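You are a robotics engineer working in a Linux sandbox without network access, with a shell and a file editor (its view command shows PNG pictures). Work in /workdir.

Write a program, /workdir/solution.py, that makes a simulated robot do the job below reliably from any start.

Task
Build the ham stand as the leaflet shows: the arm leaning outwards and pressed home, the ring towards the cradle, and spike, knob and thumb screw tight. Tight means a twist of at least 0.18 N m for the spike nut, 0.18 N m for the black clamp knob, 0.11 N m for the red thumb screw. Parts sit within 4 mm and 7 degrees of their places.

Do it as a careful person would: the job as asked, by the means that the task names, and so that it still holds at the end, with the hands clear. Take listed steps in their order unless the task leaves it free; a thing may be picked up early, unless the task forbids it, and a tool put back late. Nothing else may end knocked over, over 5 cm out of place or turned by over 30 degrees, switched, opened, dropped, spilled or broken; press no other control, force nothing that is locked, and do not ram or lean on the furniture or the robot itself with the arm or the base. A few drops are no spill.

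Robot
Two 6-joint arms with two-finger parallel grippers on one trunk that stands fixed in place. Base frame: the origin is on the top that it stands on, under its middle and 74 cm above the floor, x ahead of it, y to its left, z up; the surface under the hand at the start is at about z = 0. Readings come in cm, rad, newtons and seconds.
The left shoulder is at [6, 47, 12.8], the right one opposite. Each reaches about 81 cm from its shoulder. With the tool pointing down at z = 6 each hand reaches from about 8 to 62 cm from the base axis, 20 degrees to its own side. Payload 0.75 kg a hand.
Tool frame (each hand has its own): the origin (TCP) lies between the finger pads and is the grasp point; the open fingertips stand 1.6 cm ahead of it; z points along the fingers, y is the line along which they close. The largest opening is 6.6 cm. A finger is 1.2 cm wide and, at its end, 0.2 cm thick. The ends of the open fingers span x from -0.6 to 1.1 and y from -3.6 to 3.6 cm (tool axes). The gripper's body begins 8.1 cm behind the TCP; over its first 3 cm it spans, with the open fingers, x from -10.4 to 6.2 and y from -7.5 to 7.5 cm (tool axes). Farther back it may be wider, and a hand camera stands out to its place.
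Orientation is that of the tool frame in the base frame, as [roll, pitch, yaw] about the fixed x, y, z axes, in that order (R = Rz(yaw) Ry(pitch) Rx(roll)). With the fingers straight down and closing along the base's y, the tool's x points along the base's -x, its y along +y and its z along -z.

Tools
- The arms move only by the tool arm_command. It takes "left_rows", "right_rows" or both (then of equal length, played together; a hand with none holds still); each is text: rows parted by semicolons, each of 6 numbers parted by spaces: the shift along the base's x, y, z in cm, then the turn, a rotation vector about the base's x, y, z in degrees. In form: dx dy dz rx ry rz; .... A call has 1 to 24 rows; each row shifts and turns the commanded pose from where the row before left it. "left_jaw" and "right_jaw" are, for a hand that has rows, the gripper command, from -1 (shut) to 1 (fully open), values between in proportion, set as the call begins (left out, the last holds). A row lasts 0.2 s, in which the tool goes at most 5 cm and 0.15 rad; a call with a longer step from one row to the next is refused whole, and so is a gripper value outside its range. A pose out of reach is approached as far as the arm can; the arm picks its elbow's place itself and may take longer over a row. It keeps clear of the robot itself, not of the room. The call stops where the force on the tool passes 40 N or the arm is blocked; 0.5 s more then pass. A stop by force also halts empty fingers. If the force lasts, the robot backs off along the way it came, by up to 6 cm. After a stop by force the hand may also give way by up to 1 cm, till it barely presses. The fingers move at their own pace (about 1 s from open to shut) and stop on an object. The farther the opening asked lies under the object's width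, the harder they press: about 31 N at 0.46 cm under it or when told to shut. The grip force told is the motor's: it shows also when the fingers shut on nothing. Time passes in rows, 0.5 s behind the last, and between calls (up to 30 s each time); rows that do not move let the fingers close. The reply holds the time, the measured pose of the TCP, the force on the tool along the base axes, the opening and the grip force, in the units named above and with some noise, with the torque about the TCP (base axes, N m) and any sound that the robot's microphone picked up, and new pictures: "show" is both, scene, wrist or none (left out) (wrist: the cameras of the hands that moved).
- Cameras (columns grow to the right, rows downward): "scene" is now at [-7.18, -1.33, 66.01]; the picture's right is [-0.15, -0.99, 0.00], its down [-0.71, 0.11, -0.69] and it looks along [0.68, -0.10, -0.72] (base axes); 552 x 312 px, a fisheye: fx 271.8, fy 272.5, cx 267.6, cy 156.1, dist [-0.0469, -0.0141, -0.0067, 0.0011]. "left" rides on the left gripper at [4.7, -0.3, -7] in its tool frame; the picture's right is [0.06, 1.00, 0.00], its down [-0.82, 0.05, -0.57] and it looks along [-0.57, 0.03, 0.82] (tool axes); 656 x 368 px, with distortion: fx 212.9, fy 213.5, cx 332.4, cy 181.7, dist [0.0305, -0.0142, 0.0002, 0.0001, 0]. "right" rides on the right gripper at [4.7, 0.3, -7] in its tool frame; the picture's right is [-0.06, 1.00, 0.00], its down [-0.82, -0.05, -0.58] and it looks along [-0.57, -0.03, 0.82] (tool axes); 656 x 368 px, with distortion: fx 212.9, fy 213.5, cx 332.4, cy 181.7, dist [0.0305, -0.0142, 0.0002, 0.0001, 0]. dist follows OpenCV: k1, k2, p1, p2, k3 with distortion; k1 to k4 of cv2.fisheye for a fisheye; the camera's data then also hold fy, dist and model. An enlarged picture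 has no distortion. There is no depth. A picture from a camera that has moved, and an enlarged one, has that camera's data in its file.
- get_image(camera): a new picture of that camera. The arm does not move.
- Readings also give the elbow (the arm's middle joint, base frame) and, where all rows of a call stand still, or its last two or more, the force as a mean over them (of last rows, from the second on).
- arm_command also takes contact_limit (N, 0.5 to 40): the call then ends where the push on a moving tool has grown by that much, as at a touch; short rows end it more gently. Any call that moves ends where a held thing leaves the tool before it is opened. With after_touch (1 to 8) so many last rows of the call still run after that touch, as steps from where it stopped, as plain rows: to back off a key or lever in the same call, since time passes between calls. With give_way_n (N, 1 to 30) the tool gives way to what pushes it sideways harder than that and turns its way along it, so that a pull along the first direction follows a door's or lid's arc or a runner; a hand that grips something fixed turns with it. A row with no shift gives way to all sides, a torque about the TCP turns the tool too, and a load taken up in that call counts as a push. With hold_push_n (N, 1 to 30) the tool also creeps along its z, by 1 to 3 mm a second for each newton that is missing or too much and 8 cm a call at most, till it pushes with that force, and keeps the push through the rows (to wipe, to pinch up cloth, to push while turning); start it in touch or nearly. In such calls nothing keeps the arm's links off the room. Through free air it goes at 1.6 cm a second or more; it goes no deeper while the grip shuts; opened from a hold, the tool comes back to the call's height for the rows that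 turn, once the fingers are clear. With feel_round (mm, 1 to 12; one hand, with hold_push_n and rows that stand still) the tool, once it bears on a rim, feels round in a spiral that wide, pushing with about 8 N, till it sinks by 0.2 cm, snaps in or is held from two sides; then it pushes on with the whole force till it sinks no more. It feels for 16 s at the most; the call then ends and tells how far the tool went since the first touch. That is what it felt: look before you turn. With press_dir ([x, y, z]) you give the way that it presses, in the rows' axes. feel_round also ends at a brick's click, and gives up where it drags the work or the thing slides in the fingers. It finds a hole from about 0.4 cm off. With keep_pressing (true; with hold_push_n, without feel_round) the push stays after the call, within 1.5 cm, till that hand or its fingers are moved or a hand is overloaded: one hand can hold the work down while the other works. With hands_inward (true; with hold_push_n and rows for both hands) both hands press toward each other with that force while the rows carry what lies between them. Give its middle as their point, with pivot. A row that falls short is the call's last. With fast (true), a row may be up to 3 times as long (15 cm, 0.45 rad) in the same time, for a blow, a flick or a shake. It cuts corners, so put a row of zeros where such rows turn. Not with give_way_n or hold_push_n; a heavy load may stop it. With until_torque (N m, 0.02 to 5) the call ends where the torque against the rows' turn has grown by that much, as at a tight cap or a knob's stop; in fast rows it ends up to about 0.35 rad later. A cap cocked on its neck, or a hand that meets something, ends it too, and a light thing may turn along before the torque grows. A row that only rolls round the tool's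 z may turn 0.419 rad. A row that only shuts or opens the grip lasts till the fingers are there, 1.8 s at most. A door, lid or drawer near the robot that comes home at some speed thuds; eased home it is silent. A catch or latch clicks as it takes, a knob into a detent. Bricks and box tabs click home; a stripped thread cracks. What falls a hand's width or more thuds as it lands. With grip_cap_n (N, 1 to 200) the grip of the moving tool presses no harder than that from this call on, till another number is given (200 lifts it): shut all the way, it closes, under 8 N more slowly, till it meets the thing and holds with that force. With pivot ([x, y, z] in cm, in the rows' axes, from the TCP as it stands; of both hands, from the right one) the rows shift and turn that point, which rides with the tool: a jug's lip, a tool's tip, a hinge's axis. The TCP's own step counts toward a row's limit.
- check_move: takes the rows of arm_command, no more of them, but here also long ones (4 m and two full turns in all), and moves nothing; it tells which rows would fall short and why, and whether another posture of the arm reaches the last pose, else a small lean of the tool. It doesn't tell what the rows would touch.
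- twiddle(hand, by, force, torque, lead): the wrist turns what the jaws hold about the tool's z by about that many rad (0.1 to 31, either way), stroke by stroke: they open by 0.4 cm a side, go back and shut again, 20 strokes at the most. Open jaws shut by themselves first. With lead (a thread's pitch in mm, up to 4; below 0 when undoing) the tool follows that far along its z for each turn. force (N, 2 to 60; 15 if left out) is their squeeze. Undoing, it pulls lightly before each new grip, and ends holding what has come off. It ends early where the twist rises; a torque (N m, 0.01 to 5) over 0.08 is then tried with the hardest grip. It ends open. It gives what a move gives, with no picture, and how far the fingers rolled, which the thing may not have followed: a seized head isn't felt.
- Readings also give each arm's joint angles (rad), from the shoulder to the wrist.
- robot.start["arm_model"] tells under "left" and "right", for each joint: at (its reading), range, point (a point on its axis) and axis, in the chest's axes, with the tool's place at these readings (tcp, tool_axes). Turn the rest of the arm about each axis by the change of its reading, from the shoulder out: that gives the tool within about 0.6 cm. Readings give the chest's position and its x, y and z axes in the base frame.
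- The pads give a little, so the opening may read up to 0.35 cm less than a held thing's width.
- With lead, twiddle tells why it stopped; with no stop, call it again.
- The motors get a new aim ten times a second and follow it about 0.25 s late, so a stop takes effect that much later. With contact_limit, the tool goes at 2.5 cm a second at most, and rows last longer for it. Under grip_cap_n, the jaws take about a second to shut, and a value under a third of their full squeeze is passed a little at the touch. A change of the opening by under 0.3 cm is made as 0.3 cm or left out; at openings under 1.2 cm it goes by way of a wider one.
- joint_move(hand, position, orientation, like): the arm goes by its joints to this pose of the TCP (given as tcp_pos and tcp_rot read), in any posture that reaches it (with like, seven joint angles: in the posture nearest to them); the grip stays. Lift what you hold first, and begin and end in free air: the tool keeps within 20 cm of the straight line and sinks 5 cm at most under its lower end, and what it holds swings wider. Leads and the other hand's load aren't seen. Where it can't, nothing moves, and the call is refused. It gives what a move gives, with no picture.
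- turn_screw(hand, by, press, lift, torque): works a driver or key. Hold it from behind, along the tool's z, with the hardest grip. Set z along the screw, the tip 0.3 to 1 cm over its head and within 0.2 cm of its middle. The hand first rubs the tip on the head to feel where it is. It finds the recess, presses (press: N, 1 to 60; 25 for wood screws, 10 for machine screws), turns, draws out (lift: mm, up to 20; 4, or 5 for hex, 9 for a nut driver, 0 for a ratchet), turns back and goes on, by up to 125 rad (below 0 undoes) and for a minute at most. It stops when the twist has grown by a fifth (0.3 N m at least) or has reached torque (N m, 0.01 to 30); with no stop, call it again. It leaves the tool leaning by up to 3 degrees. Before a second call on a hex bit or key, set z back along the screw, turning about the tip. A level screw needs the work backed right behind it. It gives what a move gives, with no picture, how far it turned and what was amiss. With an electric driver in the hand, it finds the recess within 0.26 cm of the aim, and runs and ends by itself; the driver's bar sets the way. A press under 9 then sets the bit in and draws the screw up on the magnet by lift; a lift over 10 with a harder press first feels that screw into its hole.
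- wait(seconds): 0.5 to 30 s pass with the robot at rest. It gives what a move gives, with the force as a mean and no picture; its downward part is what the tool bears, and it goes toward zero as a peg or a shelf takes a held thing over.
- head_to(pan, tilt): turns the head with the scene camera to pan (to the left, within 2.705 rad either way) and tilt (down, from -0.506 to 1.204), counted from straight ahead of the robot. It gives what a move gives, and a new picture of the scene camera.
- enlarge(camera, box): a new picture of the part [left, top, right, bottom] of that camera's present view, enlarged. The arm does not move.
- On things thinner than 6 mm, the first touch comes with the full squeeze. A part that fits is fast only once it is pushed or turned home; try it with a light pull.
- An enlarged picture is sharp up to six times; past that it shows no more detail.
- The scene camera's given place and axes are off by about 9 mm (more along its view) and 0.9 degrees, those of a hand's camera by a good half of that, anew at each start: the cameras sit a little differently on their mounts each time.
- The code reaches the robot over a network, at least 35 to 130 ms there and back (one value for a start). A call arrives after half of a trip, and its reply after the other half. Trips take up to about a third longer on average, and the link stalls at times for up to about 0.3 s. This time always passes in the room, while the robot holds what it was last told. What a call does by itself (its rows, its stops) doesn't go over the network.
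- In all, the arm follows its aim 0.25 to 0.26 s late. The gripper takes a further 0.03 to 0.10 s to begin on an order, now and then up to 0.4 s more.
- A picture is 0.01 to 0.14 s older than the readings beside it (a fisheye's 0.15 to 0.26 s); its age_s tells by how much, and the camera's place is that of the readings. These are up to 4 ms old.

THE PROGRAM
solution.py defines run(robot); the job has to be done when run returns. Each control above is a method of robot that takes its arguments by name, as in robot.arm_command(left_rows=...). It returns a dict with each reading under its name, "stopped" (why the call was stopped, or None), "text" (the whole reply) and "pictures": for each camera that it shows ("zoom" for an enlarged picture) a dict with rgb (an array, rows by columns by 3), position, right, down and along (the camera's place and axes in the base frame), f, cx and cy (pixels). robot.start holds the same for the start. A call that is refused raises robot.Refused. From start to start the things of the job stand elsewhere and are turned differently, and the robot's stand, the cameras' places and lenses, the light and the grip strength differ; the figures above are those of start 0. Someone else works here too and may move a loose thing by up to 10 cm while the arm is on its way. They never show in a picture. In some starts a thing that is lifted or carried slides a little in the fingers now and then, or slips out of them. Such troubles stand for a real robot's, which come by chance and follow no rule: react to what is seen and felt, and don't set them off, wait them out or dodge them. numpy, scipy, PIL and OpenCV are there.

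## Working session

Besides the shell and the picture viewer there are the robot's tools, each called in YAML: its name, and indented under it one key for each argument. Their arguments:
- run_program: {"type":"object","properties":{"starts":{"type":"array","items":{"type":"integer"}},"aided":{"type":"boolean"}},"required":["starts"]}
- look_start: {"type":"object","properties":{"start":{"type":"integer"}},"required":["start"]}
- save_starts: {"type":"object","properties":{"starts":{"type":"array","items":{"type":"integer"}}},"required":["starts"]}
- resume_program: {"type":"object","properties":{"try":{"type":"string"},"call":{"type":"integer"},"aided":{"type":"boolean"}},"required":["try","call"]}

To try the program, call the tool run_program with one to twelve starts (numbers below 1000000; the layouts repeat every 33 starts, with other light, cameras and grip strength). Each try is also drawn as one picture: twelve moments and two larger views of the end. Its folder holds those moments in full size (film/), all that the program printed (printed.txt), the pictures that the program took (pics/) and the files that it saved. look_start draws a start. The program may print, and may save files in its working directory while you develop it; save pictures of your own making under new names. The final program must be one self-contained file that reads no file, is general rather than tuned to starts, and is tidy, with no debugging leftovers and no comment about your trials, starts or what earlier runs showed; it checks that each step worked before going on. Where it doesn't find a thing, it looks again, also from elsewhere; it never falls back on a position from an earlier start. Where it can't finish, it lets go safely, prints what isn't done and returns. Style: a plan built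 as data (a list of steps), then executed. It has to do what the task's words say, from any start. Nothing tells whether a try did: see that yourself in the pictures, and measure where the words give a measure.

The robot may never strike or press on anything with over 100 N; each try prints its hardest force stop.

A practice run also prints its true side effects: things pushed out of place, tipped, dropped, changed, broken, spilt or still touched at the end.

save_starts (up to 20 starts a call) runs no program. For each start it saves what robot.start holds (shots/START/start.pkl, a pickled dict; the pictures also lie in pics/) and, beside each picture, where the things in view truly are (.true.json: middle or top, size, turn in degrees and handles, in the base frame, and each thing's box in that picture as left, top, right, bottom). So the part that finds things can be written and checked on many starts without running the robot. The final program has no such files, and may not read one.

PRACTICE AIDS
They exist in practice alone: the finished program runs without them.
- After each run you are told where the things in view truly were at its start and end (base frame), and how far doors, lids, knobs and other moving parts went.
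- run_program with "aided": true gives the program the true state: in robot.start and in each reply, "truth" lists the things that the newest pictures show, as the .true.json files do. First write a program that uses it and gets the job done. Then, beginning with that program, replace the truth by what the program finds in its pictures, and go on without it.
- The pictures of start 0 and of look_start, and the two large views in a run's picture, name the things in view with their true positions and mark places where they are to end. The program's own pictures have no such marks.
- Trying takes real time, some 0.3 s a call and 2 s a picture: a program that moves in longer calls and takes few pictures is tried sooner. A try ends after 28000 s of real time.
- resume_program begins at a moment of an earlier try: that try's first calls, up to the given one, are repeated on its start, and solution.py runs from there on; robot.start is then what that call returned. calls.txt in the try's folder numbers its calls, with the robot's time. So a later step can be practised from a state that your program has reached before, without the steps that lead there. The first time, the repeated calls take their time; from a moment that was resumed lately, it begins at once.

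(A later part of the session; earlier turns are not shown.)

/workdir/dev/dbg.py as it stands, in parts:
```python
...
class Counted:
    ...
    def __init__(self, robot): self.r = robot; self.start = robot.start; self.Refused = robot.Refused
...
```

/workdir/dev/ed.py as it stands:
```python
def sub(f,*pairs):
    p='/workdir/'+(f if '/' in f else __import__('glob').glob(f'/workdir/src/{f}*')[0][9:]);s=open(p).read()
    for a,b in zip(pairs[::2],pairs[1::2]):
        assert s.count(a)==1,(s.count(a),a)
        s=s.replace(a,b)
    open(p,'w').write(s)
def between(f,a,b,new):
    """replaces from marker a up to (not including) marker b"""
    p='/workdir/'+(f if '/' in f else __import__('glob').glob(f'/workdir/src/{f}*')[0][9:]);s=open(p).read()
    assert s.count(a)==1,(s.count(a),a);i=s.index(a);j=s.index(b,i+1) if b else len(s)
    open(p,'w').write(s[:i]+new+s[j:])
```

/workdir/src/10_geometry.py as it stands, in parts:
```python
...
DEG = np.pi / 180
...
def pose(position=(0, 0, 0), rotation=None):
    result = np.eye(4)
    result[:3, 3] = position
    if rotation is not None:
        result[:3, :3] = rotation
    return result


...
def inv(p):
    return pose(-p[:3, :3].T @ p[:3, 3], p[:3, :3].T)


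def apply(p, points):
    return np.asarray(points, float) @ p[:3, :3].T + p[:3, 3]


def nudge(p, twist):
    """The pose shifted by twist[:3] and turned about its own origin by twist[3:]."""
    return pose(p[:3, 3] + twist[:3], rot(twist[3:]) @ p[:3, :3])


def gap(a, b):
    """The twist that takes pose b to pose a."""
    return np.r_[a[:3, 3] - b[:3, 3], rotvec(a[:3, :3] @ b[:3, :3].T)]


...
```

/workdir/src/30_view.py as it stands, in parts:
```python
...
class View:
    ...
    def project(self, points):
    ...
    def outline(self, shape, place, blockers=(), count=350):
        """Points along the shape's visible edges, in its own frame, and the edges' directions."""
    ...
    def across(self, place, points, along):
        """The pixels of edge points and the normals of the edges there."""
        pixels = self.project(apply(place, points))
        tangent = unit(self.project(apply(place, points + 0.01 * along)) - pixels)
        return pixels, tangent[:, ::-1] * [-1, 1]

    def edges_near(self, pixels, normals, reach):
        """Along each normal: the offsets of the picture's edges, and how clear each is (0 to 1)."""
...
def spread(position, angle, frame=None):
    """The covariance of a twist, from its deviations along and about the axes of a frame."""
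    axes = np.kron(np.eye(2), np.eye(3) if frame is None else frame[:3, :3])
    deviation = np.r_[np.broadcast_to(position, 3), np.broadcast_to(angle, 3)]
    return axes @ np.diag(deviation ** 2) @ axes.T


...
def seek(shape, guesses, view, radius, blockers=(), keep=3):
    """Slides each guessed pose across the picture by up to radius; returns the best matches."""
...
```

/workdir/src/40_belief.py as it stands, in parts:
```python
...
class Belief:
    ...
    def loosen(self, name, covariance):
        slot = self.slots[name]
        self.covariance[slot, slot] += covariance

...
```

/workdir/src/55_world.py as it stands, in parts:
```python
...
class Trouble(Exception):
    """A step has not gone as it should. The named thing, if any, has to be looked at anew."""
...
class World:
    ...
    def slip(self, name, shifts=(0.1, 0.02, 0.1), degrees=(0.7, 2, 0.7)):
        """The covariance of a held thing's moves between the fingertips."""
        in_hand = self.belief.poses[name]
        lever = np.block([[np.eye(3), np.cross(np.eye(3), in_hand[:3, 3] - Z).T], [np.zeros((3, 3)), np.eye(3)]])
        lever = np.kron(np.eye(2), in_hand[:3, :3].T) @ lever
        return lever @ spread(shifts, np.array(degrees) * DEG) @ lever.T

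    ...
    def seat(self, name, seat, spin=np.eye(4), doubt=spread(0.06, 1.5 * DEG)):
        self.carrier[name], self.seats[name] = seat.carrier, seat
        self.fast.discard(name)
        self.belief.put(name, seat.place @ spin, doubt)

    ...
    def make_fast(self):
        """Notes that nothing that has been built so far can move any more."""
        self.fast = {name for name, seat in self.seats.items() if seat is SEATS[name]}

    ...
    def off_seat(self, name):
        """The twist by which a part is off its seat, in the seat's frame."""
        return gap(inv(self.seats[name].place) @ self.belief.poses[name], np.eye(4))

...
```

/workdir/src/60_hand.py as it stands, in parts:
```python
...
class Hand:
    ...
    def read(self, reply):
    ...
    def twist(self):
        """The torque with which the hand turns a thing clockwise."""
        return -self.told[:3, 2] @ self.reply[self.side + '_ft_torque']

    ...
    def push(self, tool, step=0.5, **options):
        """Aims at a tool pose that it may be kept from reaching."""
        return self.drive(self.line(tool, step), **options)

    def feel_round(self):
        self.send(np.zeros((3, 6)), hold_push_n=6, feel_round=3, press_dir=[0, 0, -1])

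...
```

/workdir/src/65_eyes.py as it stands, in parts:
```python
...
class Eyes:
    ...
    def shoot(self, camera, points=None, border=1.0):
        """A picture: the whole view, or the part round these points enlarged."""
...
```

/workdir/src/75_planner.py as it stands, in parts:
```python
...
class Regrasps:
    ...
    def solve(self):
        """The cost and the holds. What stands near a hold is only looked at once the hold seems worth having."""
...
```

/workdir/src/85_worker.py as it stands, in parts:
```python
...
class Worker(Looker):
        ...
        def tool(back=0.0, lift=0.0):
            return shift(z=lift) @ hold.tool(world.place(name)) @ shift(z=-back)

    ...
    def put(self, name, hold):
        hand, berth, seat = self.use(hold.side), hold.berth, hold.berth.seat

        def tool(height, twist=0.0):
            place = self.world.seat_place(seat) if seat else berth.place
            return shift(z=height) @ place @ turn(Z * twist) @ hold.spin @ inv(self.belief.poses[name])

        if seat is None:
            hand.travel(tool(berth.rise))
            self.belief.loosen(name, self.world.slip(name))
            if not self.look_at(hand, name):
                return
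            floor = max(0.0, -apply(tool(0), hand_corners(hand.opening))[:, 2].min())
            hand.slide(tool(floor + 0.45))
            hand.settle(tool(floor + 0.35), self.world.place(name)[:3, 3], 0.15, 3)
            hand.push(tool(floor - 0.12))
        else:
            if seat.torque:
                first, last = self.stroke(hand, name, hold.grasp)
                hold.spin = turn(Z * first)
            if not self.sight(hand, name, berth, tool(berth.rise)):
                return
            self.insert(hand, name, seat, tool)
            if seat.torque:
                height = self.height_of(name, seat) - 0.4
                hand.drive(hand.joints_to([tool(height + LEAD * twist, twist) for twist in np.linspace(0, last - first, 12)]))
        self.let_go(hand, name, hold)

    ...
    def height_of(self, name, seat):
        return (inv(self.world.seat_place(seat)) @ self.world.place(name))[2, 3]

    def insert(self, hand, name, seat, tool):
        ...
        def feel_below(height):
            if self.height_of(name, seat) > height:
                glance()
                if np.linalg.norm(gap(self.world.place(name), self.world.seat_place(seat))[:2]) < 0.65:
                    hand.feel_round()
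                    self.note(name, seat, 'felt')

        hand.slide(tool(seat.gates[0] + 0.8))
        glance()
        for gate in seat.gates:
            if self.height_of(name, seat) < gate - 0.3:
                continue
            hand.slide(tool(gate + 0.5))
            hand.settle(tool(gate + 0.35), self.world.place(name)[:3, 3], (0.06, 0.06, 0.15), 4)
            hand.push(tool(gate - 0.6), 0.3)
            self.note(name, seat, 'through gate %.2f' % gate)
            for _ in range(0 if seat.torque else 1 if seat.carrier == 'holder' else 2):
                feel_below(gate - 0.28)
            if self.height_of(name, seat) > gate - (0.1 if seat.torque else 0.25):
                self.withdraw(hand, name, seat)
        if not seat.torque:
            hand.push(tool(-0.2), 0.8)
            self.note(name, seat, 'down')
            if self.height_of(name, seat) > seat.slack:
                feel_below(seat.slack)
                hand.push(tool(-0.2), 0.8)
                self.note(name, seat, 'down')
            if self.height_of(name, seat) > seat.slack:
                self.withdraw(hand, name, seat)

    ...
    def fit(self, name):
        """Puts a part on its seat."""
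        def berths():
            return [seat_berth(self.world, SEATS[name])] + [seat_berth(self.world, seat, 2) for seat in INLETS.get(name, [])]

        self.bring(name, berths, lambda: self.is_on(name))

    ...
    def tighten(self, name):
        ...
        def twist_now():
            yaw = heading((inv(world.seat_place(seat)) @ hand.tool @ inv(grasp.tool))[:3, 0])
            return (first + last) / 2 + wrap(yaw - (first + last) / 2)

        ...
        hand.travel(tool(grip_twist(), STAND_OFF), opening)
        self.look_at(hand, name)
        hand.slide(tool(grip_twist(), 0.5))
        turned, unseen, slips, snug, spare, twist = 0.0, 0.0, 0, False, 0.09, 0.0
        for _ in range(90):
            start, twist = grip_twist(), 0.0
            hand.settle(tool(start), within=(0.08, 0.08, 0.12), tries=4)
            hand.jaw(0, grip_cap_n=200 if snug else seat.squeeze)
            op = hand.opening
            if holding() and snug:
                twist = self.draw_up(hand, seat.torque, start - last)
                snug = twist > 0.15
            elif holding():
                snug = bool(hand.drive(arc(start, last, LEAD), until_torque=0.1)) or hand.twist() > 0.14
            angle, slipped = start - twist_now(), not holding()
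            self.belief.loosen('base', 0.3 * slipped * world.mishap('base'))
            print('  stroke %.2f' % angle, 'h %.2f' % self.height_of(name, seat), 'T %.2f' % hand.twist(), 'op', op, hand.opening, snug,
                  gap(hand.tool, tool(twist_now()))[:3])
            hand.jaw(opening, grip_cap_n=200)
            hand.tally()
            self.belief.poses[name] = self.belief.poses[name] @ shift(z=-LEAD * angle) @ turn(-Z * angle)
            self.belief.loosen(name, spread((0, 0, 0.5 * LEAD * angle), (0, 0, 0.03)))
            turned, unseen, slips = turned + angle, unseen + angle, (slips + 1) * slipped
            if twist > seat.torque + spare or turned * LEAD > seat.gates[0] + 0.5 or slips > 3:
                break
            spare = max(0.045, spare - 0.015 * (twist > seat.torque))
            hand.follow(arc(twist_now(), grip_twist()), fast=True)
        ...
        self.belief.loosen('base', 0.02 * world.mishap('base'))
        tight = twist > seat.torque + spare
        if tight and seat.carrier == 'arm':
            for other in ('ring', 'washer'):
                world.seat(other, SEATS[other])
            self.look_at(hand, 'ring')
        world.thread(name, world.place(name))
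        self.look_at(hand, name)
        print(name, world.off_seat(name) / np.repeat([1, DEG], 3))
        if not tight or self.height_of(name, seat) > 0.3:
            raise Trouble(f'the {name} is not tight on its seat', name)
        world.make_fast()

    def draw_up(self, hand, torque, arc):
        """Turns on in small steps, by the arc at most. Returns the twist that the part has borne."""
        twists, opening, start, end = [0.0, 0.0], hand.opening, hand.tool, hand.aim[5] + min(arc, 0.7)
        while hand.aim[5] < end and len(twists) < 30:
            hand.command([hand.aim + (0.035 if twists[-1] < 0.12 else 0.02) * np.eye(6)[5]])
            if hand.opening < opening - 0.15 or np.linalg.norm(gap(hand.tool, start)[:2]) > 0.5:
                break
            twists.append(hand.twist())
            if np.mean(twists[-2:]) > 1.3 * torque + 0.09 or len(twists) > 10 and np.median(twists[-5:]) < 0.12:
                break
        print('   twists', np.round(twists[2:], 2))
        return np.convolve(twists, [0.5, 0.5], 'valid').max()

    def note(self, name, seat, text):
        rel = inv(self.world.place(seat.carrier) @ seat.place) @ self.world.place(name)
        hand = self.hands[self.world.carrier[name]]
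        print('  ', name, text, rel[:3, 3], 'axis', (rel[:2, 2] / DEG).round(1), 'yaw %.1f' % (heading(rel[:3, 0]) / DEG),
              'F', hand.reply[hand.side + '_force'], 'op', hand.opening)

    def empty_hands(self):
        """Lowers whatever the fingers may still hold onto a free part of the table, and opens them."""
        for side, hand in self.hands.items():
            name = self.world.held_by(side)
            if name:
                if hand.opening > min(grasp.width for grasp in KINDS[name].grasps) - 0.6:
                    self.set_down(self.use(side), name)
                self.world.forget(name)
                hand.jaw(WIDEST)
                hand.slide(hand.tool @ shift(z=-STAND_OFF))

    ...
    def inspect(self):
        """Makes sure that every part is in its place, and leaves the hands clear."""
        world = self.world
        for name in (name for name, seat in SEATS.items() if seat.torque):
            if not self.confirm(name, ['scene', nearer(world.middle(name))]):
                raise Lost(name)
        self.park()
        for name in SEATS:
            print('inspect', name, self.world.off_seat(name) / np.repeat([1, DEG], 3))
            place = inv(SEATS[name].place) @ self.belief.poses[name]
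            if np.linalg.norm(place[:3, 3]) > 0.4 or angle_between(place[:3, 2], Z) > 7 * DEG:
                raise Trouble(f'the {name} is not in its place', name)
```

```bash
cd /workdir && cat src/10_geometry.py src/20_mesh.py src/30_view.py src/40_belief.py
```

```text
from collections import Counter
from dataclasses import dataclass, field, replace
from itertools import islice, product

import cv2
import numpy as np
from scipy.spatial.transform import Rotation

# ---------------------------------------------------------------- geometry
# Lengths are in cm and angles in rad. A pose is a 4 x 4 matrix.

X, Y, Z = np.eye(3)
DEG = np.pi / 180


def unit(v):
    return v / np.maximum(np.linalg.norm(v, axis=-1, keepdims=True), 1e-12)


def wrap(angle, period=2 * np.pi):
    return (angle + period / 2) % period - period / 2


def rot(vector):
    return cv2.Rodrigues(np.array(vector, float))[0]


def rotvec(matrix):
    return Rotation.from_matrix(matrix[:3, :3]).as_rotvec()


def pose(position=(0, 0, 0), rotation=None):
    result = np.eye(4)
    result[:3, 3] = position
    if rotation is not None:
        result[:3, :3] = rotation
    return result


def shift(x=0.0, y=0.0, z=0.0):
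    return pose((x, y, z))


def turn(vector):
    return pose(rotation=rot(vector))


def inv(p):
    return pose(-p[:3, :3].T @ p[:3, 3], p[:3, :3].T)


def apply(p, points):
    return np.asarray(points, float) @ p[:3, :3].T + p[:3, 3]


def nudge(p, twist):
    """The pose shifted by twist[:3] and turned about its own origin by twist[3:]."""
    return pose(p[:3, 3] + twist[:3], rot(twist[3:]) @ p[:3, :3])


def gap(a, b):
    """The twist that takes pose b to pose a."""
    return np.r_[a[:3, 3] - b[:3, 3], rotvec(a[:3, :3] @ b[:3, :3].T)]


def heading(v):
    return np.arctan2(v[1], v[0])


def angle_between(a, b):
    return np.arccos(np.clip(unit(a) @ unit(b), -1, 1))


def swing(a, b):
    """The shortest rotation that takes direction a to direction b."""
    return rot(unit(np.cross(a, b)) * angle_between(a, b))


# ---------------------------------------------------------------- shapes

class Shape:
    """Triangles, and the edges between them with the normals of both faces."""

    def __init__(self, triangles, edges, normals):
        self.triangles, self.edges, self.normals = triangles, edges, normals
        self.sharp = np.sum(normals[:, 0] * normals[:, 1], axis=1) < np.cos(35 * DEG)
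        self.points = edges[:, 0]
        self.centre = (self.points.min(0) + self.points.max(0)) / 2
        self.radius = np.linalg.norm(self.points - self.centre, axis=1).max()

    def moved(self, p):
        return Shape(apply(p, self.triangles), apply(p, self.edges), self.normals @ p[:3, :3].T)

    def __add__(self, other):
        return Shape(np.r_[self.triangles, other.triangles], np.r_[self.edges, other.edges],
                     np.r_[self.normals, other.normals])

    def cloud(self, spacing):
        """Points all over the surface, about this far apart."""
        points = []
        for a, b, c in self.triangles:
            count = int(max(np.linalg.norm([b - a, c - a, c - b], axis=1)) / spacing * 1.5) + 1
            u, v = np.array([(i, j) for i in range(count + 1) for j in range(count + 1 - i)]).T / count
            points.append(a + np.outer(u, b - a) + np.outer(v, c - a))
        points = np.vstack([self.points] + points)
        return points[np.unique(np.round(points / spacing), axis=0, return_index=True)[1]]

    def hides(self, eye, points, margin=0.06):
        """For each point, whether this shape lies between it and the eye."""
        rays, length = unit(points - eye), np.linalg.norm(points - eye, axis=1)
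        near = np.linalg.norm(np.cross(self.centre - eye, rays), axis=1) < self.radius
        a, b, c = (self.triangles - eye).transpose(1, 0, 2)
        normal = np.cross(b - a, c - a)
        depth = np.sum(normal * a, axis=1)
        front = depth < -1e-9
        a, b, c, normal, depth = a[front], b[front], c[front], normal[front], depth[front]
        hit = rays[near] @ normal.T * (length[near, None] - margin) < depth
        for u, v in ((a, b), (b, c), (c, a)):
            hit &= rays[near] @ unit(np.cross(u, v)).T < 1e-6
        near[near] = hit.any(axis=1)
        return near


def loft(rings, closed=False):
    """A solid through rings of corners that run anticlockwise, from its bottom up its outside."""
    rings = np.array(rings, float)
    if not closed:
        ends = rings[[0, -1]].mean(axis=1, keepdims=True) + 0 * rings[[0, -1]]
        rings = np.r_[ends[:1], rings, ends[1:]]
    a, d = (rings, np.roll(rings, -1, 0)) if closed else (rings[:-1], rings[1:])
    b, c = np.roll(a, -1, 1), np.roll(d, -1, 1)
    normal = unit(np.cross(c - a, d - b))
    edges = np.r_[np.stack([a, b], 2), np.stack([a, d], 2)].reshape(-1, 2, 3)
    normals = np.r_[np.stack([normal, np.roll(normal, 1, 0)], 2),
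                    np.stack([normal, np.roll(normal, 1, 1)], 2)].reshape(-1, 2, 3)
    keep = np.linalg.norm(edges[:, 0] - edges[:, 1], axis=1) > 1e-6
    keep &= np.sum(normals[:, 0] * normals[:, 1], axis=1) < 1 - 1e-6
    triangles = np.r_[np.stack([a, b, c], 2), np.stack([a, c, d], 2)].reshape(-1, 3, 3)
    area = np.linalg.norm(np.cross(triangles[:, 1] - triangles[:, 0], triangles[:, 2] - triangles[:, 0]), axis=1)
    return Shape(triangles[area > 1e-9], edges[keep], normals[keep])


def circle(radius, z, sides=36):
    angles = np.arange(sides) * 2 * np.pi / sides
    return np.c_[radius * np.cos(angles), radius * np.sin(angles), np.full(sides, z)]


def oblong(length, width, z, x=0.0, y=0.0):
    return [(x + i * length / 2, y + j * width / 2, z) for i, j in ((1, 1), (-1, 1), (-1, -1), (1, -1))]


def lathe(profile, sides=36, closed=False):
    return loft([circle(radius, z, sides) for radius, z in profile], closed)


def block(length, width, bottom, top, x=0.0):
    return loft([oblong(length, width, bottom, x), oblong(length, width, top, x)])



def wire(lines):
    """Bare edges, which show from every side."""
    lines = np.array(lines, float)
    return Shape(np.zeros((0, 3, 3)), lines, np.tile([[X, -X]], (len(lines), 1, 1)))


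def loop(corners):
    return wire(np.stack([corners, np.roll(corners, -1, 0)], axis=1))


# A box is a pose, three half sizes and the radius of its upright edges. Boxes stand in for obstacles.

def box(length, width, bottom, top, x=0.0, frame=np.eye(4)):
    return frame @ shift(x, 0, (bottom + top) / 2), np.array([length, width, top - bottom]) / 2, 0.0


def drum(radius, bottom, top, x=0.0, frame=np.eye(4)):
    return box(2 * radius, 2 * radius, bottom, top, x, frame)[:2] + (radius,)


def distances(boxes, points):
    """From each box to each point; below zero inside."""
    places, halves, radii = (np.array(column) for column in zip(*boxes))
    local = np.abs((points - places[:, None, :3, 3]) @ places[:, :3, :3]) - halves[:, None]
    flat = local[..., :2] + radii[:, None, None]
    side = np.linalg.norm(np.maximum(flat, 0), axis=2) + np.minimum(flat.max(axis=2), 0) - radii[:, None]
    return (np.hypot(np.maximum(side, 0), np.maximum(local[..., 2], 0))
            + np.minimum(np.maximum(side, local[..., 2]), 0))

# ---------------------------------------------------------------- pictures

class View:
    """A picture with its lens. `camera` is the camera's pose (x right, y down, z along)."""

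    def __init__(self, picture, camera=None):
        self.rgb = picture['rgb']
        self.height, self.width = self.rgb.shape[:2]
        self.focal = np.array([picture['f'], picture.get('fy', picture['f'])])
        self.middle = np.array([picture['cx'], picture['cy']])
        self.fisheye = picture.get('model') == 'fisheye'
        self.dist = np.array(picture.get('dist', np.zeros(5)), float)
        axes = np.c_[picture['right'], picture['down'], picture['along']]
        self.told = pose(picture['position'], Rotation.from_matrix(axes).as_matrix())
        self.camera = self.told if camera is None else camera
        self.smooth = cv2.GaussianBlur(self.rgb.astype(np.float32), (0, 0), 0.8)

    @property
    def eye(self):
        return self.camera[:3, 3]

    def project(self, points):
        local = apply(inv(self.camera), points)
        flat = local[..., :2] / np.maximum(local[..., 2:], 0.05)
        r2 = np.sum(flat ** 2, axis=-1, keepdims=True)
        k = self.dist
        if self.fisheye:
            r = np.sqrt(r2) + 1e-12
            t = np.arctan(r)
            flat = flat / r * t * (1 + k[0] * t ** 2 + k[1] * t ** 4 + k[2] * t ** 6 + k[3] * t ** 8)
        elif k.any():
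            r2 = np.minimum(r2, 3.6)
            tangential = np.array([k[3], k[2]])
            flat = flat * (1 + k[0] * r2 + k[1] * r2 ** 2 + k[4] * r2 ** 3
                           + 2 * (flat @ tangential)[..., None]) + r2 * tangential
        return flat * self.focal + self.middle

    def inside(self, pixels, margin=0):
        return np.all((pixels >= margin) & (pixels <= np.array([self.width, self.height]) - 1 - margin), axis=-1)

    def sample(self, pixels, image=None):
        image = self.smooth if image is None else image
        return cv2.remap(image, pixels.astype(np.float32), None, cv2.INTER_LINEAR, borderMode=cv2.BORDER_REPLICATE)

    def outline(self, shape, place, blockers=(), count=350):
        """Points along the shape's visible edges, in its own frame, and the edges' directions."""
        eye = apply(inv(place), self.eye)
        facing = np.sum(shape.normals * unit(eye - shape.edges.mean(axis=1))[:, None], axis=2)
        rim = facing[:, 0] * facing[:, 1] < 0
        edges = shape.edges[rim | shape.sharp & (facing.max(axis=1) > 0)]
        ends = np.clip(self.project(apply(place, edges)), -self.width / 2, 1.5 * self.width)
        run = np.r_[0, np.cumsum(np.linalg.norm(ends[:, 1] - ends[:, 0], axis=1) + 1e-6)]
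        marks = np.arange(0.5, run[-1], max(2.0, run[-1] / count))
        index = np.searchsorted(run, marks) - 1
        share = ((marks - run[index]) / np.diff(run)[index])[:, None]
        points = edges[index, 0] * (1 - share) + edges[index, 1] * share
        along = unit(edges[index, 1] - edges[index, 0])
        world = apply(place, points)
        seen = self.inside(self.project(world), 3) & (apply(inv(self.camera), world)[:, 2] > 1)
        seen[seen] = ~shape.hides(eye, points[seen])
        for blocker in blockers:
            seen[seen] = ~blocker.hides(self.eye, world[seen])
        return points[seen], along[seen]

    def silhouette(self, shape, corner=(0, 0), size=None):
        """The pixels that a shape covers, in a window of the picture."""
        mask = np.zeros(size or (self.height, self.width), np.uint8)
        triangles = shape.triangles[apply(inv(self.camera), shape.triangles)[..., 2].min(axis=1) > 2]
        for triangle in np.round(16 * (self.project(triangles) - corner)).astype(np.int32):
            cv2.fillConvexPoly(mask, triangle, 1, shift=4)
        return mask

    def across(self, place, points, along):
        """The pixels of edge points and the normals of the edges there."""
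        pixels = self.project(apply(place, points))
        tangent = unit(self.project(apply(place, points + 0.01 * along)) - pixels)
        return pixels, tangent[:, ::-1] * [-1, 1]

    def edges_near(self, pixels, normals, reach):
        """Along each normal: the offsets of the picture's edges, and how clear each is (0 to 1)."""
        steps = np.arange(-reach - 2, reach + 3)
        line = pixels[:, None] + steps[None, :, None] * normals[:, None]
        aside = normals[:, None, ::-1] * [-1.5, 1.5]
        colour = (self.sample(line) + self.sample(line + aside) + self.sample(line - aside)) / 3
        slope = np.linalg.norm(colour[:, 2:] - colour[:, :-2], axis=2)
        before, here, after = slope[:, :-2], slope[:, 1:-1], slope[:, 2:]
        peak = (here > before) & (here >= after) & self.inside(line[:, 2:-2], 1)
        offsets = steps[2:-2] + np.where(peak, (after - before) / np.maximum(2 * (2 * here - before - after), 1e-6), 0)
        contrast = here / (colour[:, 2:-2].mean(axis=2) + 40)
        return offsets, peak * contrast ** 2 / (contrast ** 2 + 0.12 ** 2)


def spread(position, angle, frame=None):
    """The covariance of a twist, from its deviations along and about the axes of a frame."""
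    axes = np.kron(np.eye(2), np.eye(3) if frame is None else frame[:3, :3])
    deviation = np.r_[np.broadcast_to(position, 3), np.broadcast_to(angle, 3)]
    return axes @ np.diag(deviation ** 2) @ axes.T


def fit(shape, prior, covariance, views, start=None, blockers=(), reach=8.0):
    """Pulls the shape's edges onto those in the views.

    Returns the pose, its covariance and the share of the outline that lies on an edge."""
    place = prior if start is None else start
    stiffness = np.linalg.inv(covariance)
    normal_matrix, support = stiffness, 0.0
    for width in np.r_[np.geomspace(reach, 1.0, 7), 1.0, 0.8]:
        outlines = [view.outline(shape, place, blockers) for view in views]
        for _ in range(2):
            normal_matrix, pull = stiffness.copy(), stiffness @ gap(prior, place)
            backed = [np.zeros(1)]
            for view, (points, along) in zip(views, outlines):
                if len(points) < 5:
                    continue
                pixels, normals = view.across(place, points, along)
                offsets, clear = view.edges_near(pixels, normals, int(2.5 * width) + 1)
                weight = clear * np.exp(-0.5 * (offsets / width) ** 2)
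                backed.append((clear * (np.abs(offsets) < 1.5)).max(axis=1))
                weight = weight / (weight.sum(axis=1, keepdims=True) + 0.2)
                world = apply(place, points)
                slope = np.stack([np.sum((view.project(world + 0.01 * axis) - pixels) * normals, axis=1) / 0.01
                                  for axis in (X, Y, Z)], axis=1)
                jacobian = np.c_[slope, np.cross(world - place[:3, 3], slope)]
                trust = 0.25 / width ** 2
                normal_matrix += trust * (jacobian.T * weight.sum(axis=1)) @ jacobian
                pull += trust * jacobian.T @ (weight * offsets).sum(axis=1)
            place = nudge(place, np.linalg.solve(normal_matrix, pull))
            support = np.concatenate(backed).mean()
    return place, np.linalg.inv(normal_matrix), support


def seek(shape, guesses, view, radius, blockers=(), keep=3):
    """Slides each guessed pose across the picture by up to radius; returns the best matches."""
    distance = np.linalg.norm(apply(guesses[0], shape.centre) - view.eye)
    scale = min(1.0, max(28 / shape.radius, 5.0) * distance / view.focal[0])
    small = cv2.GaussianBlur(cv2.resize(view.smooth, None, fx=scale, fy=scale, interpolation=cv2.INTER_AREA),
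                             (0, 0), 0.6)
    dx, dy = (cv2.Sobel(small, cv2.CV_32F, *order) / 4 for order in ((1, 0), (0, 1)))
    slopes = np.array([np.linalg.norm(dx * np.cos(a) + dy * np.sin(a), axis=2) for a in np.arange(8) * np.pi / 8])
    contrast = np.maximum(slopes - 1.5 * np.roll(slopes, 4, 0), 0) / (small.mean(axis=2) + 40)
    maps = np.array([cv2.GaussianBlur(cv2.dilate(m, np.ones((3, 3))), (0, 0), 1.0)
                     for m in contrast ** 2 / (contrast ** 2 + 0.15 ** 2)])
    span = int(radius / distance * view.focal[0] * scale) + 1
    windows = np.lib.stride_tricks.sliding_window_view(
        np.pad(maps, ((0, 0), (span, span), (span, span)), constant_values=0.15), (2 * span + 1,) * 2, (1, 2))
    steps = np.arange(-span, span + 1)
    far = np.hypot(*np.meshgrid(steps, steps)) / span
    found = []
    for guess in guesses:
        points, along = view.outline(shape, guess, blockers, count=260)
        if len(points) < 12:
            continue
        pixels, normals = view.across(guess, points, along)
        bins = np.round(np.arctan2(normals[:, 1], normals[:, 0]) * 8 / np.pi).astype(int) % 8
        columns, rows = np.clip(np.round((pixels + 0.5) * scale - 0.5), 0, np.array(small.shape[1::-1]) - 1).astype(int).T
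        score = windows[bins, rows, columns].mean(axis=0) - 0.05 * far ** 2
        row, column = np.unravel_index(score.argmax(), score.shape)
        middle = points.mean(axis=0)
        ray = apply(inv(view.camera) @ guess, middle)
        moved = ray + np.r_[steps[[column, row]] / scale / view.focal * ray[2], 0]
        moved *= np.linalg.norm(ray) / np.linalg.norm(moved)
        found.append((score.max(), view.camera @ pose(rotation=swing(ray, moved)) @ inv(view.camera) @ guess))
    return [place for _, place in sorted(found, key=lambda item: -item[0])[:keep]]



# ---------------------------------------------------------------- belief

class Belief:
    """Roughly known poses with their joint covariance: a Kalman filter.

    A chain is a list of fixed poses and names of uncertain ones, multiplied from left to right.
    The error of an uncertain pose is a twist in its own frame."""

    def __init__(self):
        self.poses, self.slots, self.covariance = {}, {}, np.zeros((0, 0))

    def put(self, name, value, covariance, slopes=None):
        """Sets a pose. Its error has this covariance, plus slopes times all errors so far."""
        size = len(self.covariance)
        if name not in self.slots:
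            self.slots[name] = slice(size, size + 6)
            self.covariance = np.pad(self.covariance, (0, 6))
        slopes = np.zeros((6, len(self.covariance))) if slopes is None else slopes
        shared, slot = slopes @ self.covariance, self.slots[name]
        self.covariance[slot], self.covariance[:, slot] = shared, shared.T
        self.covariance[slot, slot] = covariance + shared @ slopes.T
        self.poses[name] = value

    def loosen(self, name, covariance):
        slot = self.slots[name]
        self.covariance[slot, slot] += covariance

    def fade(self, name, kept, covariance):
        """Lets a pose drift back towards zero, round which it scatters with this covariance."""
        value = nudge(np.eye(4), kept * gap(self.poses[name], np.eye(4)))
        self.put(name, value, (1 - kept ** 2) * covariance, kept * np.eye(len(self.covariance))[self.slots[name]])

    def locate(self, chain):
        frame = np.eye(4)
        for link in chain:
            frame = frame @ (self.poses[link] if isinstance(link, str) else link)
        return frame

    def slopes(self, chain, point):
        """How all errors shift and turn a point that rides on the end of the chain."""
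        result, frame = np.zeros((6, len(self.covariance))), np.eye(4)
        for link in chain:
            frame = frame @ self.locate([link])
            if isinstance(link, str):
                axes = frame[:3, :3]
                result[:, self.slots[link]] += np.block([[axes, np.cross(axes.T, point - frame[:3, 3]).T],
                                                         [0 * axes, axes]])
        return result

    def relative(self, chain, other):
        """The pose of a chain's end, with the slopes and covariance of its error against another chain."""
        place = self.locate(chain)
        slopes = self.slopes(chain, place[:3, 3]) - self.slopes(other, place[:3, 3])
        return place, slopes, slopes @ self.covariance @ slopes.T

    def absorb(self, slopes, before, change, after):
        """Takes in a measurement that moved a relative pose by change and shrank its covariance."""
        gain = self.covariance @ slopes.T @ np.linalg.inv(before)
        self.covariance -= gain @ (before - after) @ gain.T
        self.covariance = (self.covariance + self.covariance.T) / 2
        step = gain @ change
        for name, slot in self.slots.items():
            self.poses[name] = self.poses[name] @ nudge(np.eye(4), step[slot])
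```

```bash
cd /workdir && cat src/65_eyes.py src/90_plan.py dev/dbg.py
```

```text
# ---------------------------------------------------------------- looking

SEEN = ('there', 'moved')


class Eyes:
    """Takes pictures and works what they show into the world."""

    def __init__(self, robot, world, hands):
        self.robot, self.world, self.hands = robot, world, hands
        self.wide = {camera: self.view(camera, picture) for camera, picture in robot.start['pictures'].items()}

    def view(self, camera, picture):
        view = View(picture)
        view.source = camera
        if camera == 'scene':
            middle = self.wide['scene'].told if 'scene' in getattr(self, 'wide', {}) else view.told
            view.mount = [middle, 'scene', inv(middle) @ view.told]
        else:
            view.mount = [LENS, camera + ' lens', inv(self.hands[camera].told @ LENS) @ view.told]
        return self.aimed(view)

    def chain(self, view):
        return self.world.chain(None if view.source == 'scene' else view.source) + view.mount

    def aimed(self, view):
        view.camera = self.world.belief.locate(self.chain(view))
        return view

    def turn_head(self, pan, tilt):
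        picture = self.robot.head_to(pan=pan, tilt=tilt)['pictures']['scene']
        del self.wide['scene']
        self.wide['scene'] = self.view('scene', picture)

    def shoot(self, camera, points=None, border=1.0):
        """A picture: the whole view, or the part round these points enlarged."""
        wide = self.aimed(self.wide[camera])
        if points is not None:
            pixels = wide.project(points)
            spare = border * wide.focal[0] / np.linalg.norm(points - wide.eye, axis=1)[:, None]
            corner = np.array([wide.width, wide.height])
            low = np.clip((pixels - spare).min(axis=0), 0, corner - 60)
            high = np.clip((pixels + spare).max(axis=0), low + 60, corner)
            if np.all(high - low < 0.9 * corner) or camera == 'scene':
                reply = self.robot.enlarge(camera=camera, box=[int(value) for value in (*low, *high)])
                return self.view(camera, reply['pictures']['zoom'])
        return self.view(camera, self.robot.get_image(camera=camera)['pictures'][camera])

    def match(self, view, shape, chain, blockers, doubt=np.zeros((6, 6))):
        """The best fit of a shape near where its chain puts it, and what the filter needs to take it in."""
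        self.aimed(view)
        prior, slopes, covariance = self.world.belief.relative(chain, self.chain(view))
        middle, axes = apply(prior, shape.centre), np.kron(np.eye(2), prior[:3, :3])
        distance = np.linalg.norm(middle - view.eye)
        sight = pose(rotation=swing(Z, middle - view.eye))
        covariance = covariance + axes @ doubt @ axes.T + spread(
            (0.012, 0.012, distance * (0.003 + 0.02 / shape.radius)), 0.03 / shape.radius, sight)
        across = np.linalg.eigvalsh(sight[:3, :2].T @ covariance[:3, :3] @ sight[:3, :2])[-1] ** 0.5
        twist = np.linalg.eigvalsh(covariance[3:, 3:])[-1] ** 0.5
        blur = np.hypot(across, twist * shape.radius / 2) / distance * view.focal[0]
        if len(view.outline(shape, prior, blockers, count=120)[0]) < 12:
            return None
        starts = [(prior, 2.5)] + [(prior, min(8, 1.5 * blur))] * int(blur > 2.5)
        if blur > 4:
            random = np.random.default_rng(0)
            guesses = [prior] + [nudge(prior, random.multivariate_normal(np.zeros(6), covariance))
                                 for _ in range(int(min(24, blur)))]
            starts += [(start, 6) for start in seek(shape, guesses, view, 3 * across, blockers)]
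        results = []
        for start, reach in starts:
            place, after, support = fit(shape, prior, covariance, [view], start, blockers, reach)
            change = gap(place, prior)
            surprise = np.sqrt(change @ np.linalg.solve(covariance, change))
            results.append(Match(support - 0.004 * surprise ** 2, support, surprise, (slopes, covariance, change, after)))
        return max(results, key=lambda result: result.score)

    def observe(self, view, name, wary=False):
        """Corrects the belief by a thing's outline; if wary, it also tries whether the thing has been moved.

        Returns how it found the thing: 'there', 'moved', 'gone' or 'unclear'."""
        world = self.world
        question = (view, KINDS[name].shape, world.chain(name), world.shapes(without=name))
        found, verdict = self.match(*question), 'there'
        if found is None:
            return 'unclear'
        if wary:
            other = self.match(*question, world.mishap(name))
            if other.sound and (other.score > found.score + 0.06 or not found.sound):
                world.belief.loosen(name, world.mishap(name))
                found, verdict = other, 'moved'
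        if not found.sound:
            return 'unclear' if name in world.seats and found.support > 0.37 and found.surprise < 3 else 'gone'
        world.belief.absorb(*found.update)
        return verdict

    def anchor(self, view, sighting):
        """Ties a thing that has just been found to the camera that saw it."""
        shape, chain = KINDS[sighting.name].shape, self.world.chain(sighting.name)
        prior, slopes, covariance = self.world.belief.relative(chain, self.chain(self.aimed(view)))
        place, after, _ = fit(shape, prior, covariance, [view], blockers=self.world.shapes(sighting.name), reach=4)
        self.world.belief.absorb(slopes, covariance, gap(place, prior), after)

    def observe_fingers(self, view):
        found = self.match(view, finger_edges(self.world.openings[view.source]), self.world.chain(view.source), ())
        if found is not None and found.support > 0.55:
            self.world.belief.absorb(*found.update)


@dataclass
class Match:
    score: float
    support: float
    surprise: float
    update: tuple

    @property
    def sound(self):
        return self.support > 0.45 and self.surprise < 6


# ---------------------------------------------------------------- the job

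PLAN = [
    ('survey',),
    ('calibrate', 'left'),
    ('calibrate', 'right'),
    ('find_all',),
    ('draw_base',),
    ('make_room',),
    ('fit', 'dish'),
    ('fit', 'spacer'),
    ('fit', 'cradle'),
    ('fit', 'nut'),
    ('tighten', 'nut'),
    ('fit', 'arm'),
    ('press', 'arm'),
    ('fit', 'ring'),
    ('fit', 'washer'),
    ('fit', 'knob'),
    ('tighten', 'knob'),
    ('fit', 'screw'),
    ('tighten', 'screw'),
    ('inspect',),
]
ATTEMPTS = 12       # for each step


def attempt(robot, action, *arguments):
    """Runs an action. Returns what stood in its way, if anything did."""
    try:
        action(*arguments)
    except (Trouble, robot.Refused, np.linalg.LinAlgError) as trouble:
        print(f'{action.__name__}: {trouble}')
        return trouble
    return None


def carry_out(robot, worker, done):
    """Works through the plan, and goes back in it for a part that has come off. Returns the steps left undone."""
    world, failures, trouble = worker.world, Counter(), None
    while True:
        done -= {step for step in done if step[-1] in SEATS and world.seats.get(step[-1]) is not SEATS[step[-1]]}
        if set(KINDS) - set(world.carrier) - {'leaflet'}:
            done.discard(('find_all',))
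        steps = [step for step in PLAN if step not in done]
        if not steps or failures[steps[0]] >= ATTEMPTS:
            return steps
        step = steps[0]
        world.wary = failures[step] > 0
        if trouble:
            trouble = attempt(robot, worker.recover, trouble, failures[step])
        else:
            trouble = attempt(robot, getattr(worker, step[0]), *step[1:])
            if not trouble:
                done.add(step)
        failures[step] += bool(trouble)


def run(robot):
    worker = Worker(robot)
    undone = carry_out(robot, worker, set())
    if undone:
        for action in (worker.empty_hands, worker.park):
            if attempt(robot, action):
                attempt(robot, action)
        print('Not done:', ', '.join(' '.join(step) for step in undone))
    else:
        print('The ham stand is built.')


# ---- development aids (not part of the final program)
import pickle, time, json, os
np.set_printoptions(precision=2, suppress=True, linewidth=220)
STEP = [0]; SHOTS = [0]; CALLS = [0]; KEEP = True
def jpg(rgb): return cv2.imencode('.jpg', rgb, [cv2.IMWRITE_JPEG_QUALITY, 95, cv2.IMWRITE_JPEG_SAMPLING_FACTOR, cv2.IMWRITE_JPEG_SAMPLING_FACTOR_444])[1]
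class Counted:
    """counts the calls, and saves the world at marks so that a try can be resumed"""
    def __init__(self, robot): self.r = robot; self.start = robot.start; self.Refused = robot.Refused
    def __getattr__(self, n):
        f = getattr(self.r, n)
        def g(**k):
            CALLS[0] += 1; r = f(**k); self.last = r
            if r.get('stopped'): print('   STOPPED', r['stopped'][:110])
            for l in r.get('text', '').split('\n'):
                if 'sound' in l or 'heard' in l: print('   SOUND', CALLS[0], l)
            return r
        return g
def mark(w, tag):
    d = dict(world=w.world.__dict__, belief=w.belief.__dict__, hands={s: {k: v for k, v in h.__dict__.items() if k not in ('robot', 'world', 'reply', 'pair')} for s, h in w.hands.items()},
             wide={c: {k: x for k, x in v.__dict__.items() if k not in ('rgb', 'smooth', 'im')} for c, v in w.eyes.wide.items()}, extra={k: v for k, v in w.__dict__.items() if k not in ('robot', 'world', 'belief', 'hands', 'eyes', 'recover')}, calls=CALLS[0], shots=SHOTS[0])
    d['world'] = {k: v for k, v in d['world'].items() if k != 'belief'}
    d['world']['seats'] = {n: -1 if s is SEATS[n] else [t is s for t in LODGINGS[n]].index(True) for n, s in w.world.seats.items()}; d['step'] = STEP[0]
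    pickle.dump(d, open(f'mark_{CALLS[0]}.pkl', 'wb')); print(f'== mark {CALLS[0]}: {tag}', flush=True)
def restore(w, path):
    d = pickle.load(open(path, 'rb')); w.world.__dict__.update(d['world']); w.belief.__dict__.update(d['belief']); w.__dict__.update(d['extra'])
    w.world.seats = {n: SEATS[n] if s < 0 else LODGINGS[n][s] for n, s in w.world.seats.items()}; STEP[0] = d['step']
    for s, h in w.hands.items(): h.__dict__.update(d['hands'][s])
    for c, v in d['wide'].items(): w.eyes.wide[c] = View.__new__(View); w.eyes.wide[c].__dict__.update(v)
    CALLS[0] = d['calls']; SHOTS[0] = d['shots']
LAST = [0]; _match = Eyes.match
def match_dbg(self, view, shape, chain, blockers, *a, **k):
    prior = self.world.belief.locate(chain); r = _match(self, view, shape, chain, blockers, *a, **k)
    name = next((n for n, kind in KINDS.items() if kind.shape is shape), 'fingers')
    if a and r is not None and r.score < LAST[0] + 0.03: return r
    LAST[0] = -1 if r is None else r.score
    if not hasattr(view, 'n'):
        SHOTS[0] += 1; view.n = SHOTS[0]; view.im = (255 * (view.rgb[..., ::-1] / 255.) ** .7).astype('uint8'); view.k = 0
    if r is not None:
        ch = r.update[2]
        print(f'   #{view.n} {view.source} {name}{" WARY" * len(a)} sup {r.support:.2f} surp {r.surprise:.1f} d', ch[:3], (ch[3:] / DEG).round(1))
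        p = nudge(prior, ch); pts, _ = view.outline(shape, p, blockers, count=250)
        for a in view.project(apply(p, pts)):
            cv2.circle(view.im, (int(round(a[0] * 16)), int(round(a[1] * 16))), 12, [(255, 255, 0), (255, 0, 255), (0, 255, 255), (0, 255, 0)][view.k % 4], -1, cv2.LINE_AA, 4)
        view.k += 1; cv2.putText(view.im, f'#{view.n} {name} {r.support:.2f} {r.surprise:.1f}', (3, 14 * view.k), 0, .45, (255, 0, 0), 1)
        pickle.dump(dict(rgb=jpg(view.rgb), focal=view.focal, middle=view.middle, dist=view.dist, fisheye=view.fisheye, camera=view.camera, place=p, prior=prior, cov=r.update[1], name=name, source=view.source,
                         carrier=dict(self.world.carrier), places={n: self.world.place(n) for n in list(self.world.carrier) + list(SIDES)}, joints=dict(self.world.joints), openings=dict(self.world.openings)), open(f'v{view.n:03d}_{name}.pkl', 'wb')) if KEEP else None
    cv2.imwrite(f'v{view.n:03d}.jpg', view.im)
    return r
Eyes.match = match_dbg
def start_truth():
    s = int(os.getcwd().split('start')[-1].split('_')[0]) % 33
    return {t['name'].split()[-1]: t for c in ('scene', 'left', 'right') for t in json.load(open(f'/workdir/shots/{s}/pics/000_{c}.true.json'))['things']}
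def show(h):
    t=h.berth.place@h.spin@h.grasp.tool
    return '%s(%s%2.0f,%3.0f t%2.0f)'%(h.side[0],h.berth.seat.carrier[0]+' ' if h.berth.seat else '',*t[:2,3],np.degrees(np.arccos(np.clip(-t[2,2],-1,1))))
LOG = []
_send = Hand.send
def send_dbg(self, rows, opening=None, **o):
    before = dict(q0=self.joints, aim0=self.aim); r = _send(self, rows, opening, **o); p = self.reply; s = self.side
    LOG.append(dict(before, n=CALLS[0], side=s, rows=np.array(rows), opening=opening, o=o, q=self.joints, goal=self.goal, told=self.told, stopped=r, held=self.world.held_by(s),
                    w=np.r_[p[s + '_force'], p[s + '_ft_torque']], mean=p.get(s + '_mean force'), op=self.opening))
    return r
Hand.send = send_dbg
_hop = Hand.hop
def hop_dbg(self, joints):
    before = dict(q0=self.joints, aim0=self.aim); t0 = self.told; _hop(self, joints); p = self.reply; s = self.side; want = frames(s, joints)[5]
    LOG.append(dict(before, n=CALLS[0], side=s, rows=np.array([gap(want, t0)]), opening=None, o={'hop': (gap(self.told, want)[:3] * 10).round(1)}, q=self.joints, goal=joints, told=self.told, stopped=None,
                    held=self.world.held_by(s), w=np.r_[p[s + '_force'], p[s + '_ft_torque']], op=self.opening, bias=self.bias, clock=p['clock']))
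Hand.hop = hop_dbg
def dump(): pickle.dump(LOG, open('log.pkl', 'wb'))
def extra_text(r): return ' | '.join(l for l in r['text'].split('\n') if not l.startswith(('left_', 'right_', 'clock', 'chest', 'head')))
def resumed(robot, path):
    r = Counted(robot); r.start = pickle.load(open('/workdir/shots/0/start.pkl', 'rb')); w = Worker(r); restore(w, '/workdir/runs/' + path + '.pkl'); return w

_plan = plan_holds
def plan_holds(world, name, goals, avoid=()):
    t = time.process_time(); H = _plan(world, name, goals, avoid)
    print(name, 'plan', ' '.join(show(h) for h in H[world.carrier[name] in SIDES:]), '%.0fs' % (time.process_time() - t)); return H
_drag = plan_drag
def plan_drag(world, b):
    d = _drag(world, b); print('drag', spare_reach(world.place('base')), d and (d.handle[0], gap(d.path[-1], d.path[0]), show(d.hold), d.in_the_way)); return d
_recognise = recognise
def recognise(world, eyes, chart, *a):
    had = set(world.carrier); SHOTS[0] += 1
    pickle.dump(dict(chart=dict({k: v for k, v in chart.__dict__.items() if k not in ('smooth', 'colours', 'slate')}, rgb=jpg(chart.rgb), seen=np.packbits(chart.seen)), world={k: v for k, v in world.__dict__.items() if k not in ('belief', 'seats')}, belief=world.belief.__dict__), open(f'chart{SHOTS[0]:03d}.pkl', 'wb'))
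    hints = _recognise(world, eyes, chart, *a); im = chart.rgb[..., ::-1].copy(); eyes.aimed(chart)
    for n in world.carrier:
        p = world.place(n); pts, _ = chart.outline(KINDS[n].shape, p, count=300)
        for a in chart.project(apply(p, pts)): cv2.circle(im, (int(a[0] * 16), int(a[1] * 16)), 10, (255, 255, 0) if n in had else (255, 0, 255), -1, cv2.LINE_AA, 4)
    cv2.imwrite(f'v{SHOTS[0]:03d}.jpg', im)
    print(f'   #{SHOTS[0]} chart', chart.source, *[f'{n}{world.middle(n).round(1)}' for n in world.carrier if n not in had], 'MISSING', [n for n in KINDS if n not in world.carrier], [(h.name, round(float(h.score), 2)) for h in hints if h.name not in world.carrier]); return hints
_anchor = Eyes.anchor
def anchor_dbg(self, view, s): print('%s %.2f;' % (s.name, s.score), end=' '); _anchor(self, view, s)
Eyes.anchor = anchor_dbg
for _n in ('pick', 'let_go'):
    def _wrapped(self, *a, _f=getattr(Worker, _n), _n=_n):
        r = _f(self, *a); mark(self, _n + ' ' + [x for x in a if isinstance(x, str)][0]); return r
    setattr(Worker, _n, _wrapped)
NUMBER = int(os.getcwd().split('start')[-1].split('_')[0]) if 'start' in os.getcwd() else 0
DICE = np.random.default_rng(NUMBER); DOOMED = {n for n in SEATS if NUMBER >= 990000 and DICE.random() < 0.6}
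_follow = Hand.follow
def follow_dbg(self, corners, **o):
    held = self.world.held_by(self.side)
    if 'opening' in o and held in DOOMED and len(corners) > 2:
        DOOMED.discard(held); _follow(self, corners[:DICE.integers(2, min(len(corners), 7))]); print('INJECTED DROP', held, self.world.middle(held)); self.jaw(WIDEST)
        self.world.forget(held); raise Trouble(f'DROP {held}')
    _follow(self, corners, **o)
Hand.follow = follow_dbg
AGAIN = [0]; _is_on = Worker.is_on
def is_on_dbg(self, name):
    r = _is_on(self, name)
    if r and name == 'ring' and RESUME and not LOST and UNTIL == ('fit', 'ring') and AGAIN[0] < 30:
        AGAIN[0] += 1; self.world.wary = True; print('RING', self.world.off_seat(name) / np.repeat([1, DEG], 3)); return False
    return r
Worker.is_on = is_on_dbg
import traceback
def run(robot):
    global attempt
    w = resumed(robot, RESUME) if RESUME else Worker(Counted(robot)); notes = []; t0 = time.time(); _attempt = attempt
    if UNTIL: del PLAN[PLAN.index(UNTIL) + 1:]
    def attempt(robot, action, *a):
        step = (action.__name__, *a)
        if step[0] != 'recover' and step in PLAN:
            STEP[0] = PLAN.index(step)
            if STEP[0]: mark(w, 'begin ' + ' '.join(step))
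        t = _attempt(robot, action, *a)
        if t: notes.append(f'{CALLS[0]}:{t}'.replace('the ', '')[:60])
        return t
    try:
        if RESUME and LOST:
            for h in w.hands.values(): h.read(robot.start); h.aim = h.goal = h.joints
            w.world.may_sag(); attempt(robot, w.recover, Lost(LOST), 1)
        left = carry_out(robot, w, set(PLAN[:STEP[0]]))
        if left: notes.insert(0, f'GAVE UP at {left[0]}')
    except Exception:
        print(traceback.format_exc()); notes.insert(0, 'CRASH ' + traceback.format_exc()[-200:])
    dump(); print(' ' * 2500); print(f'calls {CALLS[0]} real {time.time() - t0:.0f} s', *notes[:12], sep=' | ')
```

```bash
cd /workdir && mkdir -p backups/040 && cp -r src backups/040/ && cp dev/dbg.py backups/040/ && cat > /tmp/t.py <<'EOF'
exec(open('/workdir/dev/ed.py').read())
sub('85',
"""                    hand.feel_round()
                    self.note(name, seat, 'felt')
""", """                    hand.feel_round()
""",
"""            self.note(name, seat, 'through gate %.2f' % gate)
""", "",
"""            hand.push(tool(-0.2), 0.8)
            self.note(name, seat, 'down')
            if self.height_of(name, seat) > seat.slack:
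                feel_below(seat.slack)
                hand.push(tool(-0.2), 0.8)
                self.note(name, seat, 'down')
""", """            hand.push(tool(-0.2), 0.8)
            if self.height_of(name, seat) > seat.slack:
                feel_below(seat.slack)
                hand.push(tool(-0.2), 0.8)
""",
"""                self.belief.loosen(name, self.world.slip(name))
                view = self.eyes.shoot('scene',""", """                self.belief.loosen(name, self.world.slip(name))
                self.belief.loosen('scene', spread(0.1, 0.05 * DEG))
                view = self.eyes.shoot('scene',""",
"""            op = hand.opening
""", "",
"""            print('  stroke %.2f' % angle, 'h %.2f' % self.height_of(name, seat), 'T %.2f' % hand.twist(), 'op', op, hand.opening, snug,
                  gap(hand.tool, tool(twist_now()))[:3])
""", "",
"""        print(name, world.off_seat(name) / np.repeat([1, DEG], 3))
        if not tight or self.height_of(name, seat) > 0.3:
            raise Trouble(f'the {name} is not tight on its seat', name)
        world.make_fast()
""", """        if not tight or self.height_of(name, seat) > 0.3:
            raise Trouble(f'the {name} is not tight on its seat', name)
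        world.make_fast()
        print(f'The {name} has borne a twist of {twist:.2f} N m.')
""",
"""        print('   twists', np.round(twists[2:], 2))
""", "",
"""            print('inspect', name, self.world.off_seat(name) / np.repeat([1, DEG], 3))
""", "")
between('85', "    def note(self, name, seat, text):", "    def empty_hands(self):", "")
sub('30',
"""    def __init__(self, picture, camera=None):""", """    def __init__(self, picture):""",
"""        self.told = pose(picture['position'], Rotation.from_matrix(axes).as_matrix())
        self.camera = self.told if camera is None else camera
""", """        self.camera = self.told = pose(picture['position'], Rotation.from_matrix(axes).as_matrix())
""")
between('30', "def fit(shape, prior", "def seek(", '''def fit(shape, prior, covariance, view, start=None, blockers=(), reach=8.0):
    """Pulls the shape's edges onto those in the view.

    Returns the pose, its covariance and the share of the outline that lies on an edge."""
    place = prior if start is None else start
    stiffness = np.linalg.inv(covariance)
    for width in np.r_[np.geomspace(reach, 1.0, 7), 1.0, 0.8]:
        points, along = view.outline(shape, place, blockers)
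        for _ in range(2):
            normal_matrix, pull, support = stiffness.copy(), stiffness @ gap(prior, place), 0.0
            if len(points) >= 5:
                pixels, normals = view.across(place, points, along)
                offsets, clear = view.edges_near(pixels, normals, int(2.5 * width) + 1)
                support = (clear * (np.abs(offsets) < 1.5)).max(axis=1).sum() / (len(points) + 1)
                weight = clear * np.exp(-0.5 * (offsets / width) ** 2)
                weight = weight / (weight.sum(axis=1, keepdims=True) + 0.2)
                world = apply(place, points)
                slope = np.stack([np.sum((view.project(world + 0.01 * axis) - pixels) * normals, axis=1) / 0.01
                                  for axis in (X, Y, Z)], axis=1)
                jacobian = np.c_[slope, np.cross(world - place[:3, 3], slope)]
                trust = 0.25 / width ** 2
                normal_matrix += trust * (jacobian.T * weight.sum(axis=1)) @ jacobian
                pull += trust * jacobian.T @ (weight * offsets).sum(axis=1)
            place = nudge(place, np.linalg.solve(normal_matrix, pull))
    return place, np.linalg.inv(normal_matrix), support


''')
EOF
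python /tmp/t.py; grep -n "fit(" src/*.py; grep -n "View(" src/*.py; grep -n "off_seat" src/*.py
```

```text
src/30_view.py:100:def fit(shape, prior, covariance, view, start=None, blockers=(), reach=8.0):
src/65_eyes.py:73:            place, after, support = fit(shape, prior, covariance, [view], start, blockers, reach)
src/65_eyes.py:102:        place, after, _ = fit(shape, prior, covariance, [view], blockers=self.world.shapes(sighting.name), reach=4)
src/70_survey.py:116:                place, _, support = fit(kind.shape, guess, spread((1, 1, 0.7), (0.03, 0.03, 0.2)), [self],
src/85_worker.py:204:    def fit(self, name):
src/65_eyes.py:16:        view = View(picture)
src/55_world.py:151:    def off_seat(self, name):
```

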